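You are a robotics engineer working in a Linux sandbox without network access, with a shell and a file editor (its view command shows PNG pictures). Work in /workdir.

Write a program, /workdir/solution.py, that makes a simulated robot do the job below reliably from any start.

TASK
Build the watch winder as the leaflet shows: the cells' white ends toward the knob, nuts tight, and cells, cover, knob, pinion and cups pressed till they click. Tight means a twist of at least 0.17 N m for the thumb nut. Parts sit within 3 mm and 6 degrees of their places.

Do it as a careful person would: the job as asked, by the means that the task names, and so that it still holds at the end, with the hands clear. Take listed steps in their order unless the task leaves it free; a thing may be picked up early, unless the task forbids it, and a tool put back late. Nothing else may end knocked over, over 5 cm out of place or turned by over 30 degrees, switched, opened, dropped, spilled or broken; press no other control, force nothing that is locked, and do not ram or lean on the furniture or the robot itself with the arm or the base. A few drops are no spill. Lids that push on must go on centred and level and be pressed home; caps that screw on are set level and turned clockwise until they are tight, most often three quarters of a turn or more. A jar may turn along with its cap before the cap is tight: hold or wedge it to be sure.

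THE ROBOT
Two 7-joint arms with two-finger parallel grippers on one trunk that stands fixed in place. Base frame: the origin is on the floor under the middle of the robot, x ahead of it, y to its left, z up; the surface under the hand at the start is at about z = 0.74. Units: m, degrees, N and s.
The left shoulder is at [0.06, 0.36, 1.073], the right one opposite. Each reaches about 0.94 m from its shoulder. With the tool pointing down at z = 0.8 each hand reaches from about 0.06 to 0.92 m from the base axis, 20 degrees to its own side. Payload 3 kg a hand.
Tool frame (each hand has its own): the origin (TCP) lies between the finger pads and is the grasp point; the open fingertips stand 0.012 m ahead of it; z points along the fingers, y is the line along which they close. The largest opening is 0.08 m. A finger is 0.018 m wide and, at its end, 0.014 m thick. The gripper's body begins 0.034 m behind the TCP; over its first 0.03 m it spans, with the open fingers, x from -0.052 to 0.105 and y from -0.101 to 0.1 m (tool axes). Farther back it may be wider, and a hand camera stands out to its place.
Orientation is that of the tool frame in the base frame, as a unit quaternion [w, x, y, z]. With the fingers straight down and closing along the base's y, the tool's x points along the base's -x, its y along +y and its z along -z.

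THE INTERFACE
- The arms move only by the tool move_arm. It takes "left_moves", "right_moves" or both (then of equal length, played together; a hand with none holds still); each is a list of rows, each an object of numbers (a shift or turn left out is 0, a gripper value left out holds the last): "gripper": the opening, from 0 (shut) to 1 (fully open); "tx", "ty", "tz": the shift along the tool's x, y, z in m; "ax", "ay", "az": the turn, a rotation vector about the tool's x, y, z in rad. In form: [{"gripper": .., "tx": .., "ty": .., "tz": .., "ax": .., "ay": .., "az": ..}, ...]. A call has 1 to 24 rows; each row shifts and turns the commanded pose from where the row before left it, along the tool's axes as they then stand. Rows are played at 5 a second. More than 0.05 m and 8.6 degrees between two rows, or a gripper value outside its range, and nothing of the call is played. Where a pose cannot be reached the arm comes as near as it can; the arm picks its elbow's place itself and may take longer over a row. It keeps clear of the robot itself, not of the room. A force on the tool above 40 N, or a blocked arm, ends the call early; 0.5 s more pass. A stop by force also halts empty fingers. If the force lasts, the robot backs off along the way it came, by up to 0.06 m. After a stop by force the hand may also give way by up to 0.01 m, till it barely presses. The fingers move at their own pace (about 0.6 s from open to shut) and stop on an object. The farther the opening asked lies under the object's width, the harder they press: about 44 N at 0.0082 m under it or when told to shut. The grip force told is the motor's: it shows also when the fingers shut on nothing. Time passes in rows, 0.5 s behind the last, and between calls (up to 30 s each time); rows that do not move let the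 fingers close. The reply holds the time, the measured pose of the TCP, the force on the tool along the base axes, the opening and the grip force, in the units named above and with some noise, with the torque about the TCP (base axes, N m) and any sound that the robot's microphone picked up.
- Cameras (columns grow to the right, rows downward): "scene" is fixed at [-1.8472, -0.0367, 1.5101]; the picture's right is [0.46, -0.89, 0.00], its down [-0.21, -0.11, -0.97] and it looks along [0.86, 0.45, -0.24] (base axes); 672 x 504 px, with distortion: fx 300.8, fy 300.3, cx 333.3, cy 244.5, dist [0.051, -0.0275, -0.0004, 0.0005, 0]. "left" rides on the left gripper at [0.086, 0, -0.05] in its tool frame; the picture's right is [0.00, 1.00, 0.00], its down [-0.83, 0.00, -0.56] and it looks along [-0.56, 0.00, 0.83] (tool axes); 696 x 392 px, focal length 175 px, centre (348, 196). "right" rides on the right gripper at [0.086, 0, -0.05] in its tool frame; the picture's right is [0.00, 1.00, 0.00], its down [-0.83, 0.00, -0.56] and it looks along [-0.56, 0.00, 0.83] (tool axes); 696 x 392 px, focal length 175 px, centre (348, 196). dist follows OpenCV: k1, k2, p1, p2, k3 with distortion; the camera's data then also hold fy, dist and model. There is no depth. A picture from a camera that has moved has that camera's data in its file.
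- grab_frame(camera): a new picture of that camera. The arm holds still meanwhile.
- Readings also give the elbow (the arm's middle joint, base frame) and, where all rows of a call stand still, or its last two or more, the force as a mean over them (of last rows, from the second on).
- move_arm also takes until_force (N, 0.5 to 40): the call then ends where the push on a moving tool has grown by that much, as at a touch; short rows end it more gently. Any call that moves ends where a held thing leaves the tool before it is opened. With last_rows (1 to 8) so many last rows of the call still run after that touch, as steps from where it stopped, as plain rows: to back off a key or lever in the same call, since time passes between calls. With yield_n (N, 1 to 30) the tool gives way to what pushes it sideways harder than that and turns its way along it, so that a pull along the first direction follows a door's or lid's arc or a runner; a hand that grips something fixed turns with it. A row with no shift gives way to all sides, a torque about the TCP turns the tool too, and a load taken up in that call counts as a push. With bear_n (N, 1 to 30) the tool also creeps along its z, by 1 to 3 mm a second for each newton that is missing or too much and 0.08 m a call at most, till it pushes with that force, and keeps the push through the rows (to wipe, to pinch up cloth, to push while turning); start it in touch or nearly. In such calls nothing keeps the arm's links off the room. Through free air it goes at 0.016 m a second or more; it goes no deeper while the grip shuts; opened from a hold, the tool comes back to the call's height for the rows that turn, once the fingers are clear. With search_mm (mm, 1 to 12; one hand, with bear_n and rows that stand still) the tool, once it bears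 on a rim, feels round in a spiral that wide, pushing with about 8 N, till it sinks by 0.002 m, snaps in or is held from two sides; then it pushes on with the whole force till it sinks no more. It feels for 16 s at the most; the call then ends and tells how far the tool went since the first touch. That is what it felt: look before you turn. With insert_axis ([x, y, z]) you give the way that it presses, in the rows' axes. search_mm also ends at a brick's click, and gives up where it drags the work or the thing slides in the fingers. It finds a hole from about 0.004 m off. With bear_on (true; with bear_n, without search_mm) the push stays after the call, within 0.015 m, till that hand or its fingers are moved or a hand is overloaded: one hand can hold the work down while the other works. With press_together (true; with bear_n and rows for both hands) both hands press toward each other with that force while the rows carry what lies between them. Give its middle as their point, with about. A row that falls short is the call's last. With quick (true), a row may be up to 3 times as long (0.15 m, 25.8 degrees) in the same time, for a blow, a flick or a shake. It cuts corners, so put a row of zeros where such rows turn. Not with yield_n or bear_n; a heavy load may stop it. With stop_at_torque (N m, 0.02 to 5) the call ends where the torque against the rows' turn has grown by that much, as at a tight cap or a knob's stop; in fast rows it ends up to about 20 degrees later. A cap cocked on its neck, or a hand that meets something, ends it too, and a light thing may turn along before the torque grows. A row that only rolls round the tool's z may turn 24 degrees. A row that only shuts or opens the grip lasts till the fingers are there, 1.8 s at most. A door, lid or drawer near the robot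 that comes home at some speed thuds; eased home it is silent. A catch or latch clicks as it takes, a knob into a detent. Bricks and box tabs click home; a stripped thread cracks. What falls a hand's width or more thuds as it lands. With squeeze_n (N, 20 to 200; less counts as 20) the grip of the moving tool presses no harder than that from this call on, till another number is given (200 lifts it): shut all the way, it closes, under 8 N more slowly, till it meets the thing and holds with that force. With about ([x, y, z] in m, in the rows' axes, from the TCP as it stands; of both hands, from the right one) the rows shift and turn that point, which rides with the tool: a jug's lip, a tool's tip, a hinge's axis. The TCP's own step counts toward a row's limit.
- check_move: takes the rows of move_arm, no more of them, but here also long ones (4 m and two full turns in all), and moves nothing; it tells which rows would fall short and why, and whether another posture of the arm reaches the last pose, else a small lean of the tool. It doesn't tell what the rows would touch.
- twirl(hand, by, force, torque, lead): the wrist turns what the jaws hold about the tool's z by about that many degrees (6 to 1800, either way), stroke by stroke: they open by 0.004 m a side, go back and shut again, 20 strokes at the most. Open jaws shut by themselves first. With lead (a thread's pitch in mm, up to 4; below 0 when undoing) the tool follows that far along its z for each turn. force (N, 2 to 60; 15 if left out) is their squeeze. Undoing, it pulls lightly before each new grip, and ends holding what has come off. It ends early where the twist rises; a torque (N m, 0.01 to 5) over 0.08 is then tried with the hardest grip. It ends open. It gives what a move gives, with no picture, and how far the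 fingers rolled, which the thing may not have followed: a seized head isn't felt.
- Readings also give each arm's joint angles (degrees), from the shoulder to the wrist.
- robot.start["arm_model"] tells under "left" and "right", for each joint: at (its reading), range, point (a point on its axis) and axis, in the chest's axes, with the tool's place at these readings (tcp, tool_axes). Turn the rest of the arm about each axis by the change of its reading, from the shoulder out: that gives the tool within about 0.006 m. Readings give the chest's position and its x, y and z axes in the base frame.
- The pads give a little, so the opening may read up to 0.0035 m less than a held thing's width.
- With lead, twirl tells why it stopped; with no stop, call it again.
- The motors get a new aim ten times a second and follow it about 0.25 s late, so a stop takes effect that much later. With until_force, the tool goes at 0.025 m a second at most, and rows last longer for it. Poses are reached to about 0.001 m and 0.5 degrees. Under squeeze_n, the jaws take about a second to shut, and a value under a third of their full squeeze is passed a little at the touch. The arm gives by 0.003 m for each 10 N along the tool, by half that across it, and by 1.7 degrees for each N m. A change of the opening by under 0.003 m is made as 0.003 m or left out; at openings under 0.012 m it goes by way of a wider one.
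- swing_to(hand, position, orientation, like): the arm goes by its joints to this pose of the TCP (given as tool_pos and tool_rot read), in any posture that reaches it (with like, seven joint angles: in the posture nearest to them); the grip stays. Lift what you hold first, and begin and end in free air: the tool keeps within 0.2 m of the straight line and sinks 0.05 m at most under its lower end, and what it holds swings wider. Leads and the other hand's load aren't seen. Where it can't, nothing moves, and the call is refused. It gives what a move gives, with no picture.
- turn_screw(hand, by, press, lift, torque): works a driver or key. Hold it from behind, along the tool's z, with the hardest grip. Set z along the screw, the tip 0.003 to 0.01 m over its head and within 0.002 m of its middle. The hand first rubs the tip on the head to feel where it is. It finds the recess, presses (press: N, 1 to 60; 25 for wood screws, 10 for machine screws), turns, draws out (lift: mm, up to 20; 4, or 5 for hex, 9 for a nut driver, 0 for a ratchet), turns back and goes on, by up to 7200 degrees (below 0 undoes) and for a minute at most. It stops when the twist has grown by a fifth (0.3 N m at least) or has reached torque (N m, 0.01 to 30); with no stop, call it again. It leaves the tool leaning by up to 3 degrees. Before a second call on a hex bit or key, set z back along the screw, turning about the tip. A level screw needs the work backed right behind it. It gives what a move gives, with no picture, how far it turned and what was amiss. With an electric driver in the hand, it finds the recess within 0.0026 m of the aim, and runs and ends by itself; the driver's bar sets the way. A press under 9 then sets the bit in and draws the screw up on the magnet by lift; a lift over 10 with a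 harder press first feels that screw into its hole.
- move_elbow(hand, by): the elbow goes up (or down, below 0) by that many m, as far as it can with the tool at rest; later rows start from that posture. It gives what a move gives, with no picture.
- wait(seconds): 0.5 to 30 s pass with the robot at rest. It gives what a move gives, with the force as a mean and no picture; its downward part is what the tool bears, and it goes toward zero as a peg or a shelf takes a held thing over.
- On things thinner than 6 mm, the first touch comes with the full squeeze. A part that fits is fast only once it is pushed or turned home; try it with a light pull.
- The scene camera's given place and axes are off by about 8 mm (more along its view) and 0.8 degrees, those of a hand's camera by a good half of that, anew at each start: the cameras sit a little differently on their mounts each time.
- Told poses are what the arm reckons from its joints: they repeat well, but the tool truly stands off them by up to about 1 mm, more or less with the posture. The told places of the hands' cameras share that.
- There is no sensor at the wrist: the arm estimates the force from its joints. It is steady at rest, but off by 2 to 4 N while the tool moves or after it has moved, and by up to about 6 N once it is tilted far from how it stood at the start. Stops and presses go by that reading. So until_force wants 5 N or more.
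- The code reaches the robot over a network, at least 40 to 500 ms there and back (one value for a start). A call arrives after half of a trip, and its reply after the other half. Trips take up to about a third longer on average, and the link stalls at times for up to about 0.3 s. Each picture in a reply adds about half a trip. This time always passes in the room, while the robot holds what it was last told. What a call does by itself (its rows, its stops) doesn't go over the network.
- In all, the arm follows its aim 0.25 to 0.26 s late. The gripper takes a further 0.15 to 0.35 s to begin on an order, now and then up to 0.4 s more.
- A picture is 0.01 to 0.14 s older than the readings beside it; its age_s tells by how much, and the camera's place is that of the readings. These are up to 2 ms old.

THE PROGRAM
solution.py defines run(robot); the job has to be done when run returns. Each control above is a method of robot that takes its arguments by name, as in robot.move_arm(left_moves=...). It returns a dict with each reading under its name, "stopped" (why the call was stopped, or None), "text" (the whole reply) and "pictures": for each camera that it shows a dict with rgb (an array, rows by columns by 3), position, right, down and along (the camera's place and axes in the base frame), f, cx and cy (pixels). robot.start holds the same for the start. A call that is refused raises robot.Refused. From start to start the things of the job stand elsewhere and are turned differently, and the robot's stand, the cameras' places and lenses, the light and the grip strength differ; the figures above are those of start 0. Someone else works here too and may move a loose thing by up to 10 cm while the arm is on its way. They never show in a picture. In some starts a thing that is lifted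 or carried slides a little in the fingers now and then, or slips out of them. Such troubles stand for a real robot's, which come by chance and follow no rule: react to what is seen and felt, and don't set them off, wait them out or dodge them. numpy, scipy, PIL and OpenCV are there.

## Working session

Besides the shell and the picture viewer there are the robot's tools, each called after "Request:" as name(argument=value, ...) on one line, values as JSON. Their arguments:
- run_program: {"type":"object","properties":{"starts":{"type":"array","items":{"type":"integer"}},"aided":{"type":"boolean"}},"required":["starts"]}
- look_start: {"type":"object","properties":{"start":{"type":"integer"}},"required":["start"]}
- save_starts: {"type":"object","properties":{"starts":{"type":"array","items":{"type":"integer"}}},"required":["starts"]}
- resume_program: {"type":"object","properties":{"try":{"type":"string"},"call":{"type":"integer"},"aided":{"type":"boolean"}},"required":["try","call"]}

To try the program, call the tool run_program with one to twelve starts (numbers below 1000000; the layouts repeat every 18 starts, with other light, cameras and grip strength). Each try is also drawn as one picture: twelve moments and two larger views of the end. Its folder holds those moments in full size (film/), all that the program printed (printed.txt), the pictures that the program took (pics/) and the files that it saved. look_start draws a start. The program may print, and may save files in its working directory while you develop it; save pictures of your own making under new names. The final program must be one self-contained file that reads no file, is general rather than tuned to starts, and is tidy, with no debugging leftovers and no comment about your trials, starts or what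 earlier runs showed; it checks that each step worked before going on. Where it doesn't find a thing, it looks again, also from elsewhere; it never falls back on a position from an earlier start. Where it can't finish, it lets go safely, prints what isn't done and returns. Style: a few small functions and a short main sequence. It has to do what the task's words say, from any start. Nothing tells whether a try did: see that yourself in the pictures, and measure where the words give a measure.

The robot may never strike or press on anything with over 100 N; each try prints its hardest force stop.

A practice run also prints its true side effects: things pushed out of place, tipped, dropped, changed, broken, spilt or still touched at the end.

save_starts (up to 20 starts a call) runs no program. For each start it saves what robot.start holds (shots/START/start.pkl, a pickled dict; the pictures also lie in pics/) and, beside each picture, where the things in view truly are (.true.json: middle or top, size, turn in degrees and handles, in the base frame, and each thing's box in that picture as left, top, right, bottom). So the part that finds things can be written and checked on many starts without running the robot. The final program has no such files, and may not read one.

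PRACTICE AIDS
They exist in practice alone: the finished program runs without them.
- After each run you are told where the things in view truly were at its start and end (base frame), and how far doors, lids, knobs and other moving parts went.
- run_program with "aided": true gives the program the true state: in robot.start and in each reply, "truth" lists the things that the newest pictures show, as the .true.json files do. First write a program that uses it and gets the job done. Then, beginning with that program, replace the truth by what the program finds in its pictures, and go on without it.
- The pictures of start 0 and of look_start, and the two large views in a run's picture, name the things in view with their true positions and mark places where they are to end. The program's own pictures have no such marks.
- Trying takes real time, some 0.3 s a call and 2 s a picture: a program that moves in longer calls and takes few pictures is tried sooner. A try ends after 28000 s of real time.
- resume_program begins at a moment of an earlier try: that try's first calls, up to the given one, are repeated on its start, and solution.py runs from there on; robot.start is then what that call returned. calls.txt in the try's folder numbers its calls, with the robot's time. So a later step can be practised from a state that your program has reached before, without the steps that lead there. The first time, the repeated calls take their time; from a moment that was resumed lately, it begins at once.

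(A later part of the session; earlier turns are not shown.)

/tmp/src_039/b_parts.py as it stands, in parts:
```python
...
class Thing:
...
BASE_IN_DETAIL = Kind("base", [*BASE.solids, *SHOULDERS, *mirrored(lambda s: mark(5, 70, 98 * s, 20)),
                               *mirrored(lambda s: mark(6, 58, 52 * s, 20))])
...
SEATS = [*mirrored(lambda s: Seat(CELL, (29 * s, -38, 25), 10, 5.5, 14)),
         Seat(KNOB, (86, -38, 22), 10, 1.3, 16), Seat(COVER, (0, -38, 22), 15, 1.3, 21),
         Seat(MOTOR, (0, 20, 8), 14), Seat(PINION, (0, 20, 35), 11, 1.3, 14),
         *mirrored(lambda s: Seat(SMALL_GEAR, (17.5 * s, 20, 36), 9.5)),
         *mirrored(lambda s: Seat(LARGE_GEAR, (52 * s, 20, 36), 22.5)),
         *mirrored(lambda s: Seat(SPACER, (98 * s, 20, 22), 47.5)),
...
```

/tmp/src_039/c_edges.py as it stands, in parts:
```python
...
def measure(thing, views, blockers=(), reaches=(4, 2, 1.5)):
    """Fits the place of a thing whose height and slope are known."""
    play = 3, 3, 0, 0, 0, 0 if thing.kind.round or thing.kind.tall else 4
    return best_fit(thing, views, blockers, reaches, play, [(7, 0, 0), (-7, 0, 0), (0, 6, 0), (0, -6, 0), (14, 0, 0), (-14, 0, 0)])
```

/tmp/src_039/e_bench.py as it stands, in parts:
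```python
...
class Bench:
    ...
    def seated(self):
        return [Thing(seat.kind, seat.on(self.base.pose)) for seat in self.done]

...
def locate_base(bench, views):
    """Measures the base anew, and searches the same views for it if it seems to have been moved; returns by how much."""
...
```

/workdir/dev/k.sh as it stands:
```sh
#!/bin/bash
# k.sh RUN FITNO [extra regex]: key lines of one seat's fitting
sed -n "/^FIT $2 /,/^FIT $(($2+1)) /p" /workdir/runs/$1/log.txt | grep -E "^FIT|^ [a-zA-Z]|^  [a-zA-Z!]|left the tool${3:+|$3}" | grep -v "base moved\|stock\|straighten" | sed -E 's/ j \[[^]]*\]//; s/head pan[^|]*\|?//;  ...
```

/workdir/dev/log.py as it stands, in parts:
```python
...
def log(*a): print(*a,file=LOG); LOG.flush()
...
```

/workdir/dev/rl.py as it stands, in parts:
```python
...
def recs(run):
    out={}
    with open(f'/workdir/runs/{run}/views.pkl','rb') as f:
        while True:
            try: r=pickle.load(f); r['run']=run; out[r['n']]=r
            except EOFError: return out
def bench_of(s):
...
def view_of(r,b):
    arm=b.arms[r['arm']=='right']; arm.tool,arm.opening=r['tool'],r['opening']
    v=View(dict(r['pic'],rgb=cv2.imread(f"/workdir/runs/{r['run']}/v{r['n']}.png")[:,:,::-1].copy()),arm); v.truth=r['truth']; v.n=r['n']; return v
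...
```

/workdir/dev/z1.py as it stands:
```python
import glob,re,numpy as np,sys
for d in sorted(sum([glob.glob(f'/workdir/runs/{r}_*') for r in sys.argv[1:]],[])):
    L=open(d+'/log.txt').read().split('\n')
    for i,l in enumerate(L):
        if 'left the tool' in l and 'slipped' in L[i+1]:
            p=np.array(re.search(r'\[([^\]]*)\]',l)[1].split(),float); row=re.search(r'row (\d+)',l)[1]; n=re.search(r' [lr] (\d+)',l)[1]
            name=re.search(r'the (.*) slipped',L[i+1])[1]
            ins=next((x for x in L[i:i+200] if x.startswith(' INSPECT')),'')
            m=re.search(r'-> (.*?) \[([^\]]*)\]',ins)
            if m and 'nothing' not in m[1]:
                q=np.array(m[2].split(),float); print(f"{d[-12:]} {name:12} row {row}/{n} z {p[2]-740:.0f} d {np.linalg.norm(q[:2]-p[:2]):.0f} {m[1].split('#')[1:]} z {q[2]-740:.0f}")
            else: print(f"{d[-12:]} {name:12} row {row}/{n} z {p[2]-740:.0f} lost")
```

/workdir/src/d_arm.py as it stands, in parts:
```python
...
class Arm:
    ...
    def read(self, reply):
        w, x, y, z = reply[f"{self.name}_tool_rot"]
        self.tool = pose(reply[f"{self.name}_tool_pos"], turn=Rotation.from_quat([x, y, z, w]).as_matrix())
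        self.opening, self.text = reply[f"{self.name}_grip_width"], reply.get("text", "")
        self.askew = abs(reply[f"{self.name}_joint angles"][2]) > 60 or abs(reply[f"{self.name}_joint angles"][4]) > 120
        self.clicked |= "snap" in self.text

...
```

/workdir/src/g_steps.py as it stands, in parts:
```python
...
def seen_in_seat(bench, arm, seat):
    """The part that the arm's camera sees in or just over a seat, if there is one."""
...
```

Request:
run_program(starts=[100,103,104,106,109,138,139,148,150,153,154,158], aided=true)

```text
start 100: the program ran to its end; ended at 1482 s after 892 calls; force stops 0; side effects: none; picture: runs/040_start100/film.png
truly, at the start (base frame, m): winder base middle [0.525, -0.13, 0.775], turned -90.0 degrees; motor middle [0.44, 0.158, 0.759], turned -88.0 degrees; small gear middle [0.679, 0.022, 0.747], turned 136.0 degrees; large gear middle [0.359, 0.24, 0.756], turned -139.0 degrees; small gear middle [0.436, 0.236, 0.747], turned 153.0 degrees; large gear middle [0.563, 0.089, 0.756], turned 127.0 degrees; spacer middle [0.687, -0.106, 0.754], turned 174.0 degrees; brass bridge middle [0.357, -0.199, 0.757], turned -102.0 degrees; gold watch middle [0.544, -0.446, 0.758], turned 170.0 degrees; silver watch middle [0.548, -0.311, 0.758], turned -26.0 degrees; cell middle [0.519, 0.236, 0.747], turned -172.0 degrees; cell middle [0.486, 0.074, 0.747], turned 102.0 degrees; cell cover middle [0.632, 0.282, 0.75], turned 18.0 degrees; red pinion middle [0.413, 0.003, 0.747], turned -63.0 degrees; thumb nut middle [0.433, -0.099, 0.747], turned 167.0 degrees; watch cup middle [0.664, -0.381, 0.754], turned 113.0 degrees
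truly, at the end (base frame, m): winder base middle [0.524, -0.131, 0.775], turned -90.0 degrees; motor middle [0.544, -0.131, 0.767], turned -90.0 degrees; small gear middle [0.544, -0.113, 0.783], turned 70.0 degrees; large gear middle [0.544, -0.079, 0.792], turned -162.0 degrees; small gear middle [0.544, -0.149, 0.783], turned 122.0 degrees; large gear middle [0.544, -0.183, 0.792], turned 112.0 degrees; spacer middle [0.544, -0.229, 0.776], turned -164.0 degrees; brass bridge middle [0.544, -0.13, 0.794], turned -90.0 degrees; gold watch middle [0.544, -0.079, 0.83], turned -90.0 degrees; silver watch middle [0.544, -0.183, 0.83], turned -90.0 degrees; cell cover middle [0.486, -0.131, 0.773], turned -90.0 degrees; red pinion middle [0.544, -0.131, 0.782], turned -72.0 degrees; thumb nut middle [0.544, -0.229, 0.803], turned -151.0 degrees; watch cup middle [0.544, -0.183, 0.813], turned 158.0 degrees; thumb nut middle [0.545, -0.033, 0.803], turned -120.0 degrees; watch cup middle [0.544, -0.079, 0.813], turned -22.0 degrees
Attempt 1: the spacer slipped out of the fingers.
The watch winder is built.

start 103: the program ran to its end; ended at 1771 s after 1138 calls; force stops 0; side effects: none; picture: runs/040_start103/film.png
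truly, at the start (base frame, m): winder base middle [0.761, 0.02, 0.775], turned -33.0 degrees; motor middle [0.822, -0.131, 0.759], turned 77.0 degrees; small gear middle [0.737, 0.351, 0.747], turned -116.0 degrees; large gear middle [0.765, 0.25, 0.756], turned -41.0 degrees; spacer middle [0.807, 0.173, 0.754], turned 85.0 degrees; small gear middle [0.67, 0.432, 0.747], turned 112.0 degrees; large gear middle [0.885, 0.385, 0.756], turned -111.0 degrees; spacer middle [0.856, 0.224, 0.754], turned 45.0 degrees; brass bridge middle [0.585, -0.019, 0.757], turned -88.0 degrees; gold watch middle [0.786, -0.282, 0.758], turned 130.0 degrees; silver watch middle [0.892, -0.198, 0.758], turned 99.0 degrees; cell middle [0.549, 0.329, 0.747], turned -70.0 degrees; cell middle [0.677, 0.233, 0.747], turned -121.0 degrees; cell cover middle [0.789, 0.496, 0.75], turned 27.0 degrees; red pinion middle [0.529, 0.211, 0.747], turned 158.0 degrees; thumb nut middle [0.615, -0.157, 0.747], turned -73.0 degrees
truly, at the end (base frame, m): winder base middle [0.722, 0.017, 0.775], turned -66.0 degrees; motor middle [0.741, 0.025, 0.767], turned 114.0 degrees; small gear middle [0.733, 0.042, 0.783], turned -135.0 degrees; large gear middle [0.762, -0.022, 0.792], turned -29.0 degrees; spacer middle [0.781, -0.064, 0.776], turned 101.0 degrees; small gear middle [0.748, 0.009, 0.783], turned 90.0 degrees; large gear middle [0.72, 0.073, 0.792], turned -103.0 degrees; spacer middle [0.7, 0.115, 0.776], turned 69.0 degrees; brass bridge middle [0.741, 0.025, 0.794], turned -66.0 degrees; gold watch middle [0.72, 0.073, 0.83], turned -66.0 degrees; silver watch middle [0.761, -0.022, 0.83], turned -66.0 degrees; cell cover middle [0.688, 0.002, 0.773], turned -66.0 degrees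; red pinion middle [0.741, 0.025, 0.782], turned 156.0 degrees; thumb nut middle [0.78, -0.064, 0.803], turned -38.0 degrees; watch cup middle [0.72, 0.073, 0.813], turned 114.0 degrees; thumb nut middle [0.701, 0.115, 0.803], turned -1.0 degrees
Attempt 1: the cell slipped out of the fingers.
Attempt 1: the cup slipped out of the fingers.
The watch winder is built.

start 104: the program ran to its end; ended at 1460 s after 977 calls; force stops 0; side effects: none; picture: runs/040_start104/film.png
truly, at the start (base frame, m): winder base middle [0.71, 0.005, 0.775], turned -88.0 degrees; motor middle [0.607, 0.374, 0.759], turned 110.0 degrees; small gear middle [0.666, 0.502, 0.747], turned 20.0 degrees; large gear middle [0.83, 0.179, 0.756], turned 76.0 degrees; spacer middle [0.748, 0.285, 0.754], turned 83.0 degrees; small gear middle [0.814, 0.123, 0.747], turned -162.0 degrees; large gear middle [0.881, 0.052, 0.756], turned 146.0 degrees; spacer middle [0.578, 0.479, 0.754], turned 63.0 degrees; brass bridge middle [0.577, 0.044, 0.757], turned -101.0 degrees; gold watch middle [0.883, -0.165, 0.758], turned 174.0 degrees; silver watch middle [0.783, -0.214, 0.758], turned -50.0 degrees; cell middle [0.894, 0.306, 0.747], turned -121.0 degrees; cell middle [0.543, 0.354, 0.747], turned 17.0 degrees; cell cover middle [0.706, 0.374, 0.75], turned 158.0 degrees; red pinion middle [0.82, 0.31, 0.747], turned 71.0 degrees; thumb nut middle [0.734, -0.319, 0.747], turned 5.0 degrees
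truly, at the end (base frame, m): winder base middle [0.709, 0.005, 0.775], turned -88.0 degrees; motor middle [0.729, 0.006, 0.767], turned 92.0 degrees; small gear middle [0.729, -0.012, 0.783], turned -32.0 degrees; large gear middle [0.727, 0.058, 0.792], turned 93.0 degrees; spacer middle [0.733, -0.092, 0.776], turned 50.0 degrees; small gear middle [0.728, 0.024, 0.783], turned -175.0 degrees; large gear middle [0.731, -0.046, 0.792], turned -15.0 degrees; spacer middle [0.725, 0.104, 0.776], turned 5.0 degrees; brass bridge middle [0.729, 0.006, 0.794], turned -88.0 degrees; gold watch middle [0.726, 0.058, 0.83], turned -88.0 degrees; silver watch middle [0.731, -0.046, 0.83], turned -88.0 degrees; cell cover middle [0.671, 0.004, 0.773], turned 92.0 degrees; red pinion middle [0.729, 0.006, 0.782], turned 27.0 degrees; thumb nut middle [0.725, 0.104, 0.803], turned 21.0 degrees; watch cup middle [0.727, 0.058, 0.813], turned 2.0 degrees; thumb nut middle [0.732, -0.092, 0.803], turned -80.0 degrees
The watch winder is built.

start 106: the program ran to its end; ended at 1865 s after 1120 calls; force stops 0; side effects: none; picture: runs/040_start106/film.png
truly, at the start (base frame, m): winder base middle [0.51, -0.115, 0.775], turned 92.0 degrees; motor middle [0.608, 0.137, 0.759], turned -22.0 degrees; small gear middle [0.329, 0.206, 0.747], turned -76.0 degrees; large gear middle [0.631, 0.353, 0.756], turned -141.0 degrees; spacer middle [0.493, 0.48, 0.754], turned 82.0 degrees; small gear middle [0.331, 0.106, 0.747], turned 28.0 degrees; large gear middle [0.625, 0.239, 0.756], turned 171.0 degrees; spacer middle [0.335, 0.278, 0.754], turned 110.0 degrees; brass bridge middle [0.374, -0.053, 0.757], turned -74.0 degrees; gold watch middle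 [0.586, -0.299, 0.758], turned 24.0 degrees; silver watch middle [0.636, -0.096, 0.758], turned -66.0 degrees; cell middle [0.474, 0.386, 0.747], turned -32.0 degrees; cell middle [0.462, 0.166, 0.747], turned 34.0 degrees; cell cover middle [0.506, 0.286, 0.75], turned -97.0 degrees; red pinion middle [0.406, 0.387, 0.747], turned 59.0 degrees; thumb nut middle [0.334, -0.234, 0.747], turned -1.0 degrees
truly, at the end (base frame, m): winder base middle [0.51, -0.135, 0.775], turned 82.0 degrees; motor middle [0.491, -0.131, 0.767], turned -98.0 degrees; small gear middle [0.487, -0.149, 0.783], turned -120.0 degrees; large gear middle [0.498, -0.081, 0.792], turned 153.0 degrees; spacer middle [0.476, -0.228, 0.776], turned -54.0 degrees; small gear middle [0.493, -0.114, 0.783], turned 15.0 degrees; large gear middle [0.483, -0.183, 0.792], turned 132.0 degrees; spacer middle [0.505, -0.035, 0.776], turned 99.0 degrees; brass bridge middle [0.49, -0.132, 0.794], turned -98.0 degrees; gold watch middle [0.483, -0.183, 0.83], turned 81.0 degrees; silver watch middle [0.498, -0.08, 0.83], turned 83.0 degrees; cell cover middle [0.547, -0.14, 0.773], turned -98.0 degrees; red pinion middle [0.491, -0.131, 0.782], turned 6.0 degrees; thumb nut middle [0.476, -0.229, 0.803], turned -14.0 degrees; watch cup middle [0.498, -0.081, 0.813], turned 136.0 degrees; thumb nut middle [0.504, -0.035, 0.803], turned 155.0 degrees
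Attempt 1: the spacer slipped out of the fingers.
Attempt 2: the spacer slipped out of the fingers.
The watch winder is built.

start 109: the program ran to its end; ended at 1431 s after 958 calls; force stops 0; side effects: none; picture: runs/040_start109/film.png
truly, at the start (base frame, m): winder base middle [0.656, -0.024, 0.775], turned -98.0 degrees; motor middle [0.596, 0.284, 0.759], turned -85.0 degrees; small gear middle [0.616, 0.157, 0.747], turned 136.0 degrees; large gear middle [0.81, 0.113, 0.756], turned 15.0 degrees; spacer middle [0.477, 0.098, 0.754], turned 154.0 degrees; small gear middle [0.576, 0.416, 0.747], turned 31.0 degrees; large gear middle [0.512, 0.41, 0.756], turned 129.0 degrees; spacer middle [0.755, 0.121, 0.754], turned -95.0 degrees; brass bridge middle [0.535, -0.03, 0.757], turned -90.0 degrees; gold watch middle [0.807, -0.05, 0.758], turned 118.0 degrees; silver watch middle [0.792, -0.252, 0.758], turned -68.0 degrees; cell middle [0.679, 0.383, 0.747], turned 10.0 degrees; cell middle [0.54, 0.327, 0.747], turned -11.0 degrees; cell cover middle [0.705, 0.221, 0.75], turned -73.0 degrees; red pinion middle [0.649, 0.279, 0.747], turned 163.0 degrees; thumb nut middle [0.831, -0.121, 0.747], turned -52.0 degrees
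truly, at the end (base frame, m): winder base middle [0.654, -0.023, 0.775], turned -97.0 degrees; motor middle [0.674, -0.025, 0.767], turned -97.0 degrees; small gear middle [0.672, -0.043, 0.783], turned 101.0 degrees; large gear middle [0.681, 0.026, 0.792], turned 10.0 degrees; spacer middle [0.661, -0.122, 0.776], turned 147.0 degrees; small gear middle [0.676, -0.008, 0.783], turned -29.0 degrees; large gear middle [0.667, -0.077, 0.792], turned 83.0 degrees; spacer middle [0.687, 0.072, 0.776], turned -103.0 degrees; brass bridge middle [0.674, -0.025, 0.794], turned -97.0 degrees; gold watch middle [0.68, 0.026, 0.83], turned -98.0 degrees; silver watch middle [0.667, -0.077, 0.83], turned -97.0 degrees; cell cover middle [0.616, -0.018, 0.773], turned -97.0 degrees; red pinion middle [0.674, -0.025, 0.782], turned 127.0 degrees; thumb nut middle [0.687, 0.072, 0.803], turned 15.0 degrees; watch cup middle [0.681, 0.026, 0.813], turned -138.0 degrees; thumb nut middle [0.661, -0.122, 0.803], turned -131.0 degrees
Attempt 1: the large gear slipped out of the fingers.
The watch winder is built.

start 138: the program ran to its end; ended at 1456 s after 1011 calls; force stops 0; side effects: none; picture: runs/040_start138/film.png
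truly, at the start (base frame, m): winder base middle [0.664, -0.072, 0.775], turned 95.0 degrees; motor middle [0.827, -0.029, 0.759], turned 68.0 degrees; small gear middle [0.552, 0.035, 0.747], turned -84.0 degrees; large gear middle [0.852, 0.223, 0.756], turned -151.0 degrees; spacer middle [0.6, 0.351, 0.754], turned 81.0 degrees; small gear middle [0.72, 0.26, 0.747], turned -26.0 degrees; large gear middle [0.796, 0.406, 0.756], turned -58.0 degrees; spacer middle [0.641, 0.44, 0.754], turned -98.0 degrees; brass bridge middle [0.495, -0.095, 0.757], turned -89.0 degrees; gold watch middle [0.488, -0.256, 0.758], turned -92.0 degrees; silver watch middle [0.692, -0.318, 0.758], turned -136.0 degrees; cell middle [0.642, 0.156, 0.747], turned 91.0 degrees; cell middle [0.705, 0.207, 0.747], turned 175.0 degrees; cell cover middle [0.579, 0.287, 0.75], turned -25.0 degrees; red pinion middle [0.49, 0.093, 0.747], turned 21.0 degrees; thumb nut middle [0.792, -0.416, 0.747], turned 140.0 degrees
truly, at the end (base frame, m): winder base middle [0.664, -0.072, 0.775], turned 95.0 degrees; motor middle [0.644, -0.074, 0.767], turned 94.0 degrees; large gear middle [0.639, -0.022, 0.792], turned -145.0 degrees; spacer middle [0.635, 0.024, 0.776], turned 42.0 degrees; large gear middle [0.649, -0.126, 0.792], turned -85.0 degrees; spacer middle [0.653, -0.172, 0.776], turned -124.0 degrees; brass bridge middle [0.644, -0.074, 0.794], turned -85.0 degrees; gold watch middle [0.649, -0.126, 0.83], turned 95.0 degrees; silver watch middle [0.639, -0.022, 0.83], turned 95.0 degrees; cell cover middle [0.702, -0.069, 0.773], turned -85.0 degrees; thumb nut middle [0.653, -0.172, 0.803], turned 176.0 degrees; watch cup middle [0.639, -0.022, 0.813], turned 33.0 degrees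; thumb nut middle [0.635, 0.024, 0.803], turned 164.0 degrees; watch cup middle [0.649, -0.126, 0.813], turned -129.0 degrees; speed knob middle [0.694, 0.017, 0.77], turned 2.0 degrees
Attempt 1: the cell slipped out of the fingers.
Attempt 1: the large gear slipped out of the fingers.
The watch winder is built.

start 139: the program ran to its end; ended at 1803 s after 1141 calls; force stops 0; side effects: none; picture: runs/040_start139/film.png
truly, at the start (base frame, m): winder base middle [0.761, 0.02, 0.775], turned -33.0 degrees; motor middle [0.822, -0.131, 0.759], turned 77.0 degrees; small gear middle [0.737, 0.351, 0.747], turned -116.0 degrees; large gear middle [0.765, 0.25, 0.756], turned -41.0 degrees; spacer middle [0.807, 0.173, 0.754], turned 85.0 degrees; small gear middle [0.67, 0.432, 0.747], turned 112.0 degrees; large gear middle [0.885, 0.385, 0.756], turned -111.0 degrees; spacer middle [0.856, 0.224, 0.754], turned 45.0 degrees; brass bridge middle [0.585, -0.019, 0.757], turned -88.0 degrees; gold watch middle [0.786, -0.282, 0.758], turned 130.0 degrees; silver watch middle [0.892, -0.198, 0.758], turned 99.0 degrees; cell middle [0.549, 0.329, 0.747], turned -70.0 degrees; cell middle [0.677, 0.233, 0.747], turned -121.0 degrees; cell cover middle [0.789, 0.496, 0.75], turned 27.0 degrees; red pinion middle [0.529, 0.211, 0.747], turned 158.0 degrees; thumb nut middle [0.615, -0.157, 0.747], turned -73.0 degrees
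truly, at the end (base frame, m): winder base middle [0.711, 0.019, 0.775], turned -63.0 degrees; motor middle [0.728, 0.028, 0.767], turned 117.0 degrees; large gear middle [0.752, -0.018, 0.792], turned -43.0 degrees; spacer middle [0.773, -0.059, 0.776], turned -71.0 degrees; small gear middle [0.737, 0.012, 0.783], turned 94.0 degrees; large gear middle [0.705, 0.074, 0.792], turned -135.0 degrees; spacer middle [0.683, 0.115, 0.776], turned 73.0 degrees; brass bridge middle [0.728, 0.028, 0.794], turned -63.0 degrees; gold watch middle [0.704, 0.074, 0.83], turned -63.0 degrees; silver watch middle [0.752, -0.018, 0.83], turned -61.0 degrees; cell cover middle [0.677, 0.001, 0.773], turned -63.0 degrees; thumb nut middle [0.774, -0.059, 0.803], turned -39.0 degrees; watch cup middle [0.705, 0.074, 0.813], turned 116.0 degrees; thumb nut middle [0.684, 0.115, 0.803], turned 22.0 degrees; watch cup middle [0.752, -0.018, 0.813], turned 122.0 degrees; speed knob middle [0.717, -0.075, 0.77], turned 60.0 degrees
Attempt 1: the spacer slipped out of the fingers.
Attempt 1: the cup slipped out of the fingers.
Attempt 2: the right arm did not get where it was sent.
The watch winder is built.

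start 148: the program ran to its end; ended at 1737 s after 1069 calls; force stops 0; side effects: none; picture: runs/040_start148/film.png
truly, at the start (base frame, m): winder base middle [0.724, -0.105, 0.775], turned -163.0 degrees; motor middle [0.7, 0.18, 0.759], turned 71.0 degrees; small gear middle [0.693, 0.017, 0.747], turned -67.0 degrees; large gear middle [0.591, 0.374, 0.756], turned -88.0 degrees; spacer middle [0.783, 0.133, 0.754], turned 71.0 degrees; small gear middle [0.724, 0.347, 0.747], turned -160.0 degrees; large gear middle [0.498, 0.249, 0.756], turned 73.0 degrees; spacer middle [0.837, 0.042, 0.754], turned -107.0 degrees; brass bridge middle [0.54, -0.099, 0.757], turned -97.0 degrees; gold watch middle [0.512, -0.421, 0.758], turned 178.0 degrees; silver watch middle [0.785, -0.345, 0.758], turned 159.0 degrees; cell middle [0.656, 0.229, 0.747], turned -157.0 degrees; cell middle [0.485, 0.144, 0.747], turned -116.0 degrees; cell cover middle [0.592, 0.228, 0.75], turned -85.0 degrees; red pinion middle [0.615, 0.124, 0.747], turned 62.0 degrees; thumb nut middle [0.872, -0.296, 0.747], turned -128.0 degrees
truly, at the end (base frame, m): winder base middle [0.714, -0.144, 0.775], turned 178.0 degrees; motor middle [0.713, -0.164, 0.767], turned -2.0 degrees; large gear middle [0.765, -0.166, 0.792], turned 141.0 degrees; spacer middle [0.615, -0.16, 0.776], turned 130.0 degrees; large gear middle [0.662, -0.162, 0.792], turned -38.0 degrees; brass bridge middle [0.713, -0.164, 0.794], turned 178.0 degrees; gold watch middle [0.765, -0.166, 0.83], turned 178.0 degrees; silver watch middle [0.662, -0.162, 0.83], turned 179.0 degrees; cell cover middle [0.715, -0.106, 0.773], turned 178.0 degrees; watch cup middle [0.662, -0.162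, 0.813], turned -125.0 degrees; thumb nut middle [0.616, -0.161, 0.803], turned 83.0 degrees; watch cup middle [0.765, -0.166, 0.813], turned -7.0 degrees; speed knob middle [0.63, -0.103, 0.77], turned -20.0 degrees
Attempt 1: the spacer is not in its seat.
The watch winder is built.

start 150: the program ran to its end; ended at 1524 s after 900 calls; force stops 1, the hardest at 40 N; side effects: none; picture: runs/040_start150/film.png
truly, at the start (base frame, m): winder base middle [0.677, -0.019, 0.775], turned -89.0 degrees; motor middle [0.49, -0.18, 0.759], turned 2.0 degrees; small gear middle [0.822, 0.022, 0.747], turned 164.0 degrees; large gear middle [0.783, -0.041, 0.756], turned -2.0 degrees; spacer middle [0.812, 0.277, 0.754], turned 6.0 degrees; small gear middle [0.498, 0.274, 0.747], turned -96.0 degrees; large gear middle [0.665, 0.284, 0.756], turned 58.0 degrees; spacer middle [0.585, 0.162, 0.754], turned -145.0 degrees; brass bridge middle [0.531, -0.016, 0.757], turned -87.0 degrees; gold watch middle [0.722, -0.247, 0.758], turned 170.0 degrees; silver watch middle [0.83, -0.291, 0.758], turned 132.0 degrees; cell middle [0.651, 0.445, 0.747], turned 35.0 degrees; cell middle [0.529, 0.402, 0.747], turned 51.0 degrees; cell cover middle [0.772, 0.183, 0.75], turned -112.0 degrees; red pinion middle [0.797, 0.089, 0.747], turned -67.0 degrees; thumb nut middle [0.588, -0.385, 0.747], turned -112.0 degrees
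truly, at the end (base frame, m): winder base middle [0.676, -0.019, 0.775], turned -89.0 degrees; motor middle [0.696, -0.018, 0.767], turned 91.0 degrees; small gear middle [0.695, -0.001, 0.783], turned -158.0 degrees; large gear middle [0.695, 0.033, 0.792], turned 18.0 degrees; spacer middle [0.695, 0.079, 0.776], turned -42.0 degrees; small gear middle [0.696, -0.037, 0.783], turned -124.0 degrees; large gear middle [0.696, -0.071, 0.792], turned 19.0 degrees; spacer middle [0.697, -0.117, 0.776], turned -137.0 degrees; brass bridge middle [0.696, -0.019, 0.794], turned -89.0 degrees; gold watch middle [0.695, 0.034, 0.83], turned -88.0 degrees; silver watch middle [0.696, -0.071, 0.83], turned -88.0 degrees; cell cover middle [0.638, -0.019, 0.773], turned -89.0 degrees; red pinion middle [0.696, -0.018, 0.782], turned -116.0 degrees; thumb nut middle [0.696, -0.117, 0.803], turned -85.0 degrees; watch cup middle [0.696, -0.071, 0.813], turned -104.0 degrees; thumb nut middle [0.695, 0.079, 0.803], turned -45.0 degrees
Attempt 1: the pinion slipped out of the fingers.
The watch winder is built.

start 153: the program ran to its end; ended at 1493 s after 857 calls; force stops 0; side effects: none; picture: runs/040_start153/film.png
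truly, at the start (base frame, m): winder base middle [0.625, -0.181, 0.775], turned -102.0 degrees; motor middle [0.525, 0.181, 0.759], turned -46.0 degrees; small gear middle [0.341, 0.07, 0.747], turned -110.0 degrees; large gear middle [0.593, 0.149, 0.756], turned -114.0 degrees; spacer middle [0.564, 0.024, 0.754], turned -140.0 degrees; small gear middle [0.598, -0.028, 0.747], turned -153.0 degrees; large gear middle [0.665, 0.058, 0.756], turned -41.0 degrees; spacer middle [0.583, 0.277, 0.754], turned -2.0 degrees; brass bridge middle [0.362, -0.108, 0.757], turned -91.0 degrees; gold watch middle [0.457, -0.49, 0.758], turned 11.0 degrees; silver watch middle [0.556, -0.461, 0.758], turned -127.0 degrees; cell middle [0.729, 0.209, 0.747], turned -44.0 degrees; cell middle [0.449, 0.093, 0.747], turned 98.0 degrees; cell cover middle [0.391, 0.256, 0.75], turned -132.0 degrees; red pinion middle [0.501, -0.079, 0.747], turned -16.0 degrees; thumb nut middle [0.346, -0.525, 0.747], turned 179.0 degrees
truly, at the end (base frame, m): winder base middle [0.617, -0.185, 0.775], turned -91.0 degrees; motor middle [0.637, -0.186, 0.767], turned -91.0 degrees; small gear middle [0.637, -0.204, 0.783], turned -125.0 degrees; large gear middle [0.639, -0.134, 0.792], turned -116.0 degrees; spacer middle [0.636, -0.284, 0.776], turned -127.0 degrees; large gear middle [0.636, -0.238, 0.792], turned 33.0 degrees; spacer middle [0.64, -0.088, 0.776], turned -38.0 degrees; brass bridge middle [0.638, -0.187, 0.794], turned -91.0 degrees; gold watch middle [0.638, -0.134, 0.83], turned -92.0 degrees; silver watch middle [0.637, -0.239, 0.83], turned -93.0 degrees; cell cover middle [0.579, -0.185, 0.773], turned -91.0 degrees; red pinion middle [0.637, -0.186, 0.782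], turned -2.0 degrees; thumb nut middle [0.64, -0.088, 0.803], turned -125.0 degrees; watch cup middle [0.639, -0.134, 0.813], turned -128.0 degrees; thumb nut middle [0.635, -0.284, 0.803], turned 146.0 degrees; watch cup middle [0.636, -0.238, 0.813], turned -22.0 degrees
The watch winder is built.

start 154: the program ran to its end; ended at 1453 s after 958 calls; force stops 0; side effects: none; picture: runs/040_start154/film.png
truly, at the start (base frame, m): winder base middle [0.525, -0.13, 0.775], turned -90.0 degrees; motor middle [0.44, 0.158, 0.759], turned -88.0 degrees; small gear middle [0.679, 0.021, 0.747], turned 136.0 degrees; small gear middle [0.436, 0.236, 0.747], turned 153.0 degrees; large gear middle [0.563, 0.089, 0.756], turned 127.0 degrees; spacer middle [0.687, -0.107, 0.754], turned 174.0 degrees; brass bridge middle [0.357, -0.199, 0.757], turned -102.0 degrees; gold watch middle [0.544, -0.446, 0.758], turned 170.0 degrees; silver watch middle [0.548, -0.311, 0.758], turned -26.0 degrees; cell middle [0.519, 0.236, 0.747], turned -172.0 degrees; cell middle [0.486, 0.074, 0.747], turned 102.0 degrees; cell cover middle [0.632, 0.282, 0.75], turned 18.0 degrees; red pinion middle [0.413, 0.003, 0.747], turned -63.0 degrees; thumb nut middle [0.433, -0.099, 0.747], turned 167.0 degrees; watch cup middle [0.664, -0.381, 0.754], turned 113.0 degrees; thumb nut middle [0.461, -0.345, 0.747], turned -149.0 degrees
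truly, at the end (base frame, m): winder base middle [0.522, -0.13, 0.775], turned -89.0 degrees; motor middle [0.542, -0.129, 0.767], turned -89.0 degrees; small gear middle [0.542, -0.112, 0.783], turned 74.0 degrees; large gear middle [0.542, -0.078, 0.792], turned -161.0 degrees; spacer middle [0.541, -0.031, 0.776], turned -44.0 degrees; small gear middle [0.542, -0.148, 0.783], turned 116.0 degrees; large gear middle [0.543, -0.182, 0.792], turned 112.0 degrees; spacer middle [0.544, -0.228, 0.776], turned -134.0 degrees; brass bridge middle [0.543, -0.13, 0.794], turned -89.0 degrees; gold watch middle [0.541, -0.077, 0.83], turned -89.0 degrees; silver watch middle [0.542, -0.183, 0.83], turned -90.0 degrees; cell cover middle [0.484, -0.13, 0.773], turned -89.0 degrees; red pinion middle [0.542, -0.129, 0.782], turned -64.0 degrees; thumb nut middle [0.544, -0.228, 0.803], turned -148.0 degrees; watch cup middle [0.543, -0.182, 0.813], turned 158.0 degrees; thumb nut middle [0.541, -0.032, 0.803], turned -120.0 degrees
Attempt 1: the spacer slipped out of the fingers.
The watch winder is built.

start 158: the program ran to its end; ended at 1604 s after 1079 calls; force stops 0; side effects: none; picture: runs/040_start158/film.png
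truly, at the start (base frame, m): winder base middle [0.71, 0.005, 0.775], turned -88.0 degrees; motor middle [0.607, 0.374, 0.759], turned 110.0 degrees; small gear middle [0.666, 0.502, 0.747], turned 20.0 degrees; large gear middle [0.83, 0.179, 0.756], turned 76.0 degrees; spacer middle [0.748, 0.285, 0.754], turned 83.0 degrees; small gear middle [0.814, 0.123, 0.747], turned -162.0 degrees; large gear middle [0.881, 0.052, 0.756], turned 146.0 degrees; spacer middle [0.578, 0.479, 0.754], turned 63.0 degrees; brass bridge middle [0.577, 0.044, 0.757], turned -101.0 degrees; gold watch middle [0.883, -0.165, 0.758], turned 174.0 degrees; silver watch middle [0.783, -0.214, 0.758], turned -50.0 degrees; cell middle [0.894, 0.306, 0.747], turned -121.0 degrees; cell middle [0.543, 0.354, 0.747], turned 17.0 degrees; cell cover middle [0.706, 0.374, 0.75], turned 158.0 degrees; red pinion middle [0.82, 0.31, 0.747], turned 71.0 degrees; thumb nut middle [0.734, -0.319, 0.747], turned 5.0 degrees
truly, at the end (base frame, m): winder base middle [0.71, 0.005, 0.775], turned -88.0 degrees; motor middle [0.73, 0.005, 0.767], turned 92.0 degrees; small gear middle [0.73, -0.012, 0.783], turned -37.0 degrees; large gear middle [0.728, 0.058, 0.792], turned 93.0 degrees; spacer middle [0.734, -0.092, 0.776], turned 48.0 degrees; large gear middle [0.732, -0.046, 0.792], turned -16.0 degrees; spacer middle [0.726, 0.104, 0.776], turned 7.0 degrees; brass bridge middle [0.73, 0.006, 0.794], turned -88.0 degrees; gold watch middle [0.728, 0.057, 0.83], turned -88.0 degrees; silver watch middle [0.731, -0.046, 0.83], turned -88.0 degrees; cell cover middle [0.672, 0.004, 0.773], turned 92.0 degrees; red pinion middle [0.73, 0.005, 0.782], turned 27.0 degrees; thumb nut middle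 [0.726, 0.104, 0.803], turned 22.0 degrees; watch cup middle [0.728, 0.058, 0.813], turned 3.0 degrees; thumb nut middle [0.734, -0.092, 0.803], turned -87.0 degrees; watch cup middle [0.732, -0.046, 0.813], turned -35.0 degrees
Attempt 1: the cell slipped out of the fingers.
Attempt 1: the large gear slipped out of the fingers.
The watch winder is built.
```

```bash
cd /workdir/dev; python3 z1.py 040; for r in 038 039 040; do echo "== $r"; grep -h "^  press(2[46]\|^  press(33" ../runs/${r}_*/log.txt | awk '{print $1,$NF}' | sort | uniq -c | tr '\n' ';'; echo; echo wiggles $(grep -h "^  wiggle" ../runs/${r}_*/log.txt | wc -l) slid $(grep -h "SLID " ../runs/${r}_*/log.txt | wc -l); done; ./k.sh 040_start148 10 | tail -8;  ./k.sh 040_start148 11 "bear_n" | tail -12
```

```text
040_start100 spacer       row 6/16 z 114 d 17 [] z 0
040_start103 cell         row 1/1 z 42 d 3 [] z 0
040_start103 cup          row 1/1 z 73 d 21 [] z 0
040_start106 spacer       row 10/24 z 77 d 62 ['1'] z 0
040_start106 spacer       row 11/20 z 78 d 40 ['1'] z 0
040_start109 large gear   row 1/1 z 72 d 10 [] z 0
040_start138 cell         row 1/1 z 42 d 1 [] z 0
040_start138 large gear   row 4/5 z 75 d 28 [] z 0
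040_start139 spacer       row 4/16 z 78 d 48 ['1'] z 0
040_start139 cup          row 1/1 z 75 d 1 [] z 0
040_start150 pinion       row 3/3 z 34 d 4 [] z 0
040_start154 spacer       row 7/20 z 77 d 57 ['1'] z 0
040_start158 cell         row 5/24 z 64 d 80 [] z 1
040_start158 large gear   row 2/2 z 96 d 2 [] z 0
== 038
      2 press(24,) False;     71 press(24,) True;     11 press(26,) True;
wiggles 47 slid 10
== 039
      5 press(24,) False;     67 press(24,) True;     13 press(26,) True;
wiggles 44 slid 13
== 040
      4 press(24,) False;     69 press(24,) True;     12 press(26,) True;
wiggles 50 slid 13
FIT 10 spacer call 486 clock 721 real 794
 approach spacer left [782. 132.2 740. 0. 0. 0. ] lean 0 strain [0.02 0. 0. 0.87 0. ]
 there True spacer [782.6 132.6 740. 0. 0. 0. ] agree 0.42 true [0.4 0.4 0. ] h 29 dyaw 0 tilt 0
 hold agree 0.60 [-1. -0.4 2.6] [ 1.1 5.9 -0. ] true [ 0.1 -0.1 -0.1] h 29 dyaw 0 tilt 0
 hold agree 0.93 [ 0.6 -0.3 -0.6] [ 0.1 -0.6 -0. ] true [-0.4 0.5 0.1] h 29 dyaw 0 tilt 0
 press() h -0.1 off [0.6 0. ] click False
 SEATED spacer click False agree 0.86 [ 0.9 -0.4 1.3 -0.1 1.9 -0. ] true [-0.2 -0.5 0. ] h 29 dyaw 0 tilt 0
FIT 11 spacer call 518 clock 766 real 843
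 hold agree 0.86 [-0. 0.2 -0.7] [ 0.4 -0.8 -0. ] true [ 0.1 0. -0. ] h 29 dyaw 0 tilt 0
 hold agree 0.91 [ 0. -0.1 -0.7] [ 0.8 -1.3 -0. ] true [0.3 0.4 0.5] h 29 dyaw 0 tilt 0
 press() h 3.5 off [ 0.4 -0.1] click False
 #568 852.9 r 6{'bear_n': 8, 'search_mm': 3} [ 811.8 -166.5 785.4] yaw -2.4 lean 0.1 F [2, -2, 2] w 15.7 g 17.5 the right tool went since the first touch: [0.0, 0.0036, -
 wiggle(3,) h -3.6 off [0.9 3.6] click False
 !confirm: the spacer is not in its seat
 !fit: the spacer is not in its seat
 INSPECT 603 654 spacer [736.4 -9.8] -> nothing true [ -98.3 -144.1 22. ] h 29 dyaw 0 tilt 0
FIT 11 spacer call 654 clock 1045 real 1107
 LEFT IN SEAT
 SEATED spacer click False agree 0.76 [ 0.4 -0.2 0.7 0.3 0.8 0. ] true [-0.8 0.4 0. ] h 29 dyaw 0 tilt 0
FIT 12 bridge call 664 clock 1068 real 1123
```

```bash
cd /workdir/dev; grep -A3 "cup slipped" ../runs/040_start139/log.txt | sed -E 's/ j \[[^]]*\]//' | cut -c1-200 | tail -3; grep -B1 "cup slipped" ../runs/040_start139/log.txt | sed -E 's/ j \[[^]]*\]//' | cut -c1-200 | head -1; cat > y3.py <<'E'
from rl import *
import glob,re
from multiprocessing import Pool
def f(d):
    run=d.split('/')[-1]; L=open(d+'/log.txt').read().split('\n'); R=recs(run); out=[]
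    for i,l in enumerate(L):
        if l.startswith('  SEATED') or l.startswith('  !confirm'):
            n=int(re.search(r'#(\d+) look',L[i-1])[1]); b=bench_of(R[n]['state']); v=view_of(R[n],b); v.arm.look=lambda: v; seat=SEATS[len(b.done)]
            a=measure(Thing(BASE_IN_DETAIL,b.base.pose),[v],[*b.seated(),*b.loose],(8,4,2,1.5))
            try: m=locate_base(b,[v])*1000
            except Trouble: m=-1
            out.append((run,len(b.done),a,m,bool(seen_in_seat(b,v.arm,seat)),l[2]=='S'))
    return out
if __name__=='__main__':
    with Pool(2) as P: O=sum(P.map(f,sorted(glob.glob('/workdir/runs/039_*')+glob.glob('/workdir/runs/040_*'))+['/workdir/runs/037_start132'],1),[])
    for k in sorted({o[1] for o in O}):
        A=np.array([o[2:4] for o in O if o[1]==k]); print(k,len(A),'agree min %.2f med %.2f'%(A[:,0].min(),np.median(A[:,0])),'moved max %.1f'%A[:,1].max())
    print([o for o in O if not(o[4] and o[5]) or o[3]<0 or o[3]>3])
E
OMP_NUM_THREADS=1 OPENBLAS_NUM_THREADS=1 python3 y3.py
```

```text
    #925 1458.2 r 2 [ 891.2 -346.2  824. ] yaw 150.1 lean 20.0 F [-1, 0, 0] w 27.3 g 0.0 head pan, tilt: [-0.1, 44.7] | stopped in row 1 (right hand): the held thing left the tool; the commanded pose 
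  straighten right
    #926 1459.5 r 3 [ 891.  -345.9  939.4] yaw 150.1 lean 20.0 F [-1, -1, 1] w 0.9 g 0.1 head pan, tilt: [-0.1, 44.7]
    #924 1457.4 r 1 [ 891.5 -346.1  814.9] yaw 150.1 lean 20.0 F [-1, 0, 1] w 47.4 g 0.1 head pan, tilt: [-0.1, 44.7] | stopped in row 1 (right hand): the held thing left the tool; the commanded pose 
4 25 agree min 0.64 med 0.77 moved max 1.1
6 25 agree min 0.67 med 0.80 moved max 0.6
7 25 agree min 0.69 med 0.79 moved max 1.5
8 26 agree min 0.50 med 0.68 moved max 5.4
9 25 agree min 0.59 med 0.74 moved max 1.3
10 25 agree min 0.69 med 0.84 moved max 1.5
11 26 agree min 0.63 med 0.85 moved max 1.9
12 25 agree min 0.62 med 0.70 moved max 1.2
13 25 agree min 0.62 med 0.77 moved max 1.1
14 24 agree min 0.72 med 0.82 moved max 2.3
17 24 agree min 0.64 med 0.81 moved max 0.5
18 24 agree min 0.59 med 0.91 moved max 0.5
[('040_start148', 11, np.float64(0.8519533750515024), np.float64(1.8984072565294607), True, False), ('037_start132', 8, np.float64(0.6826512204634176), np.float64(5.436098162022844), True, False)]
```

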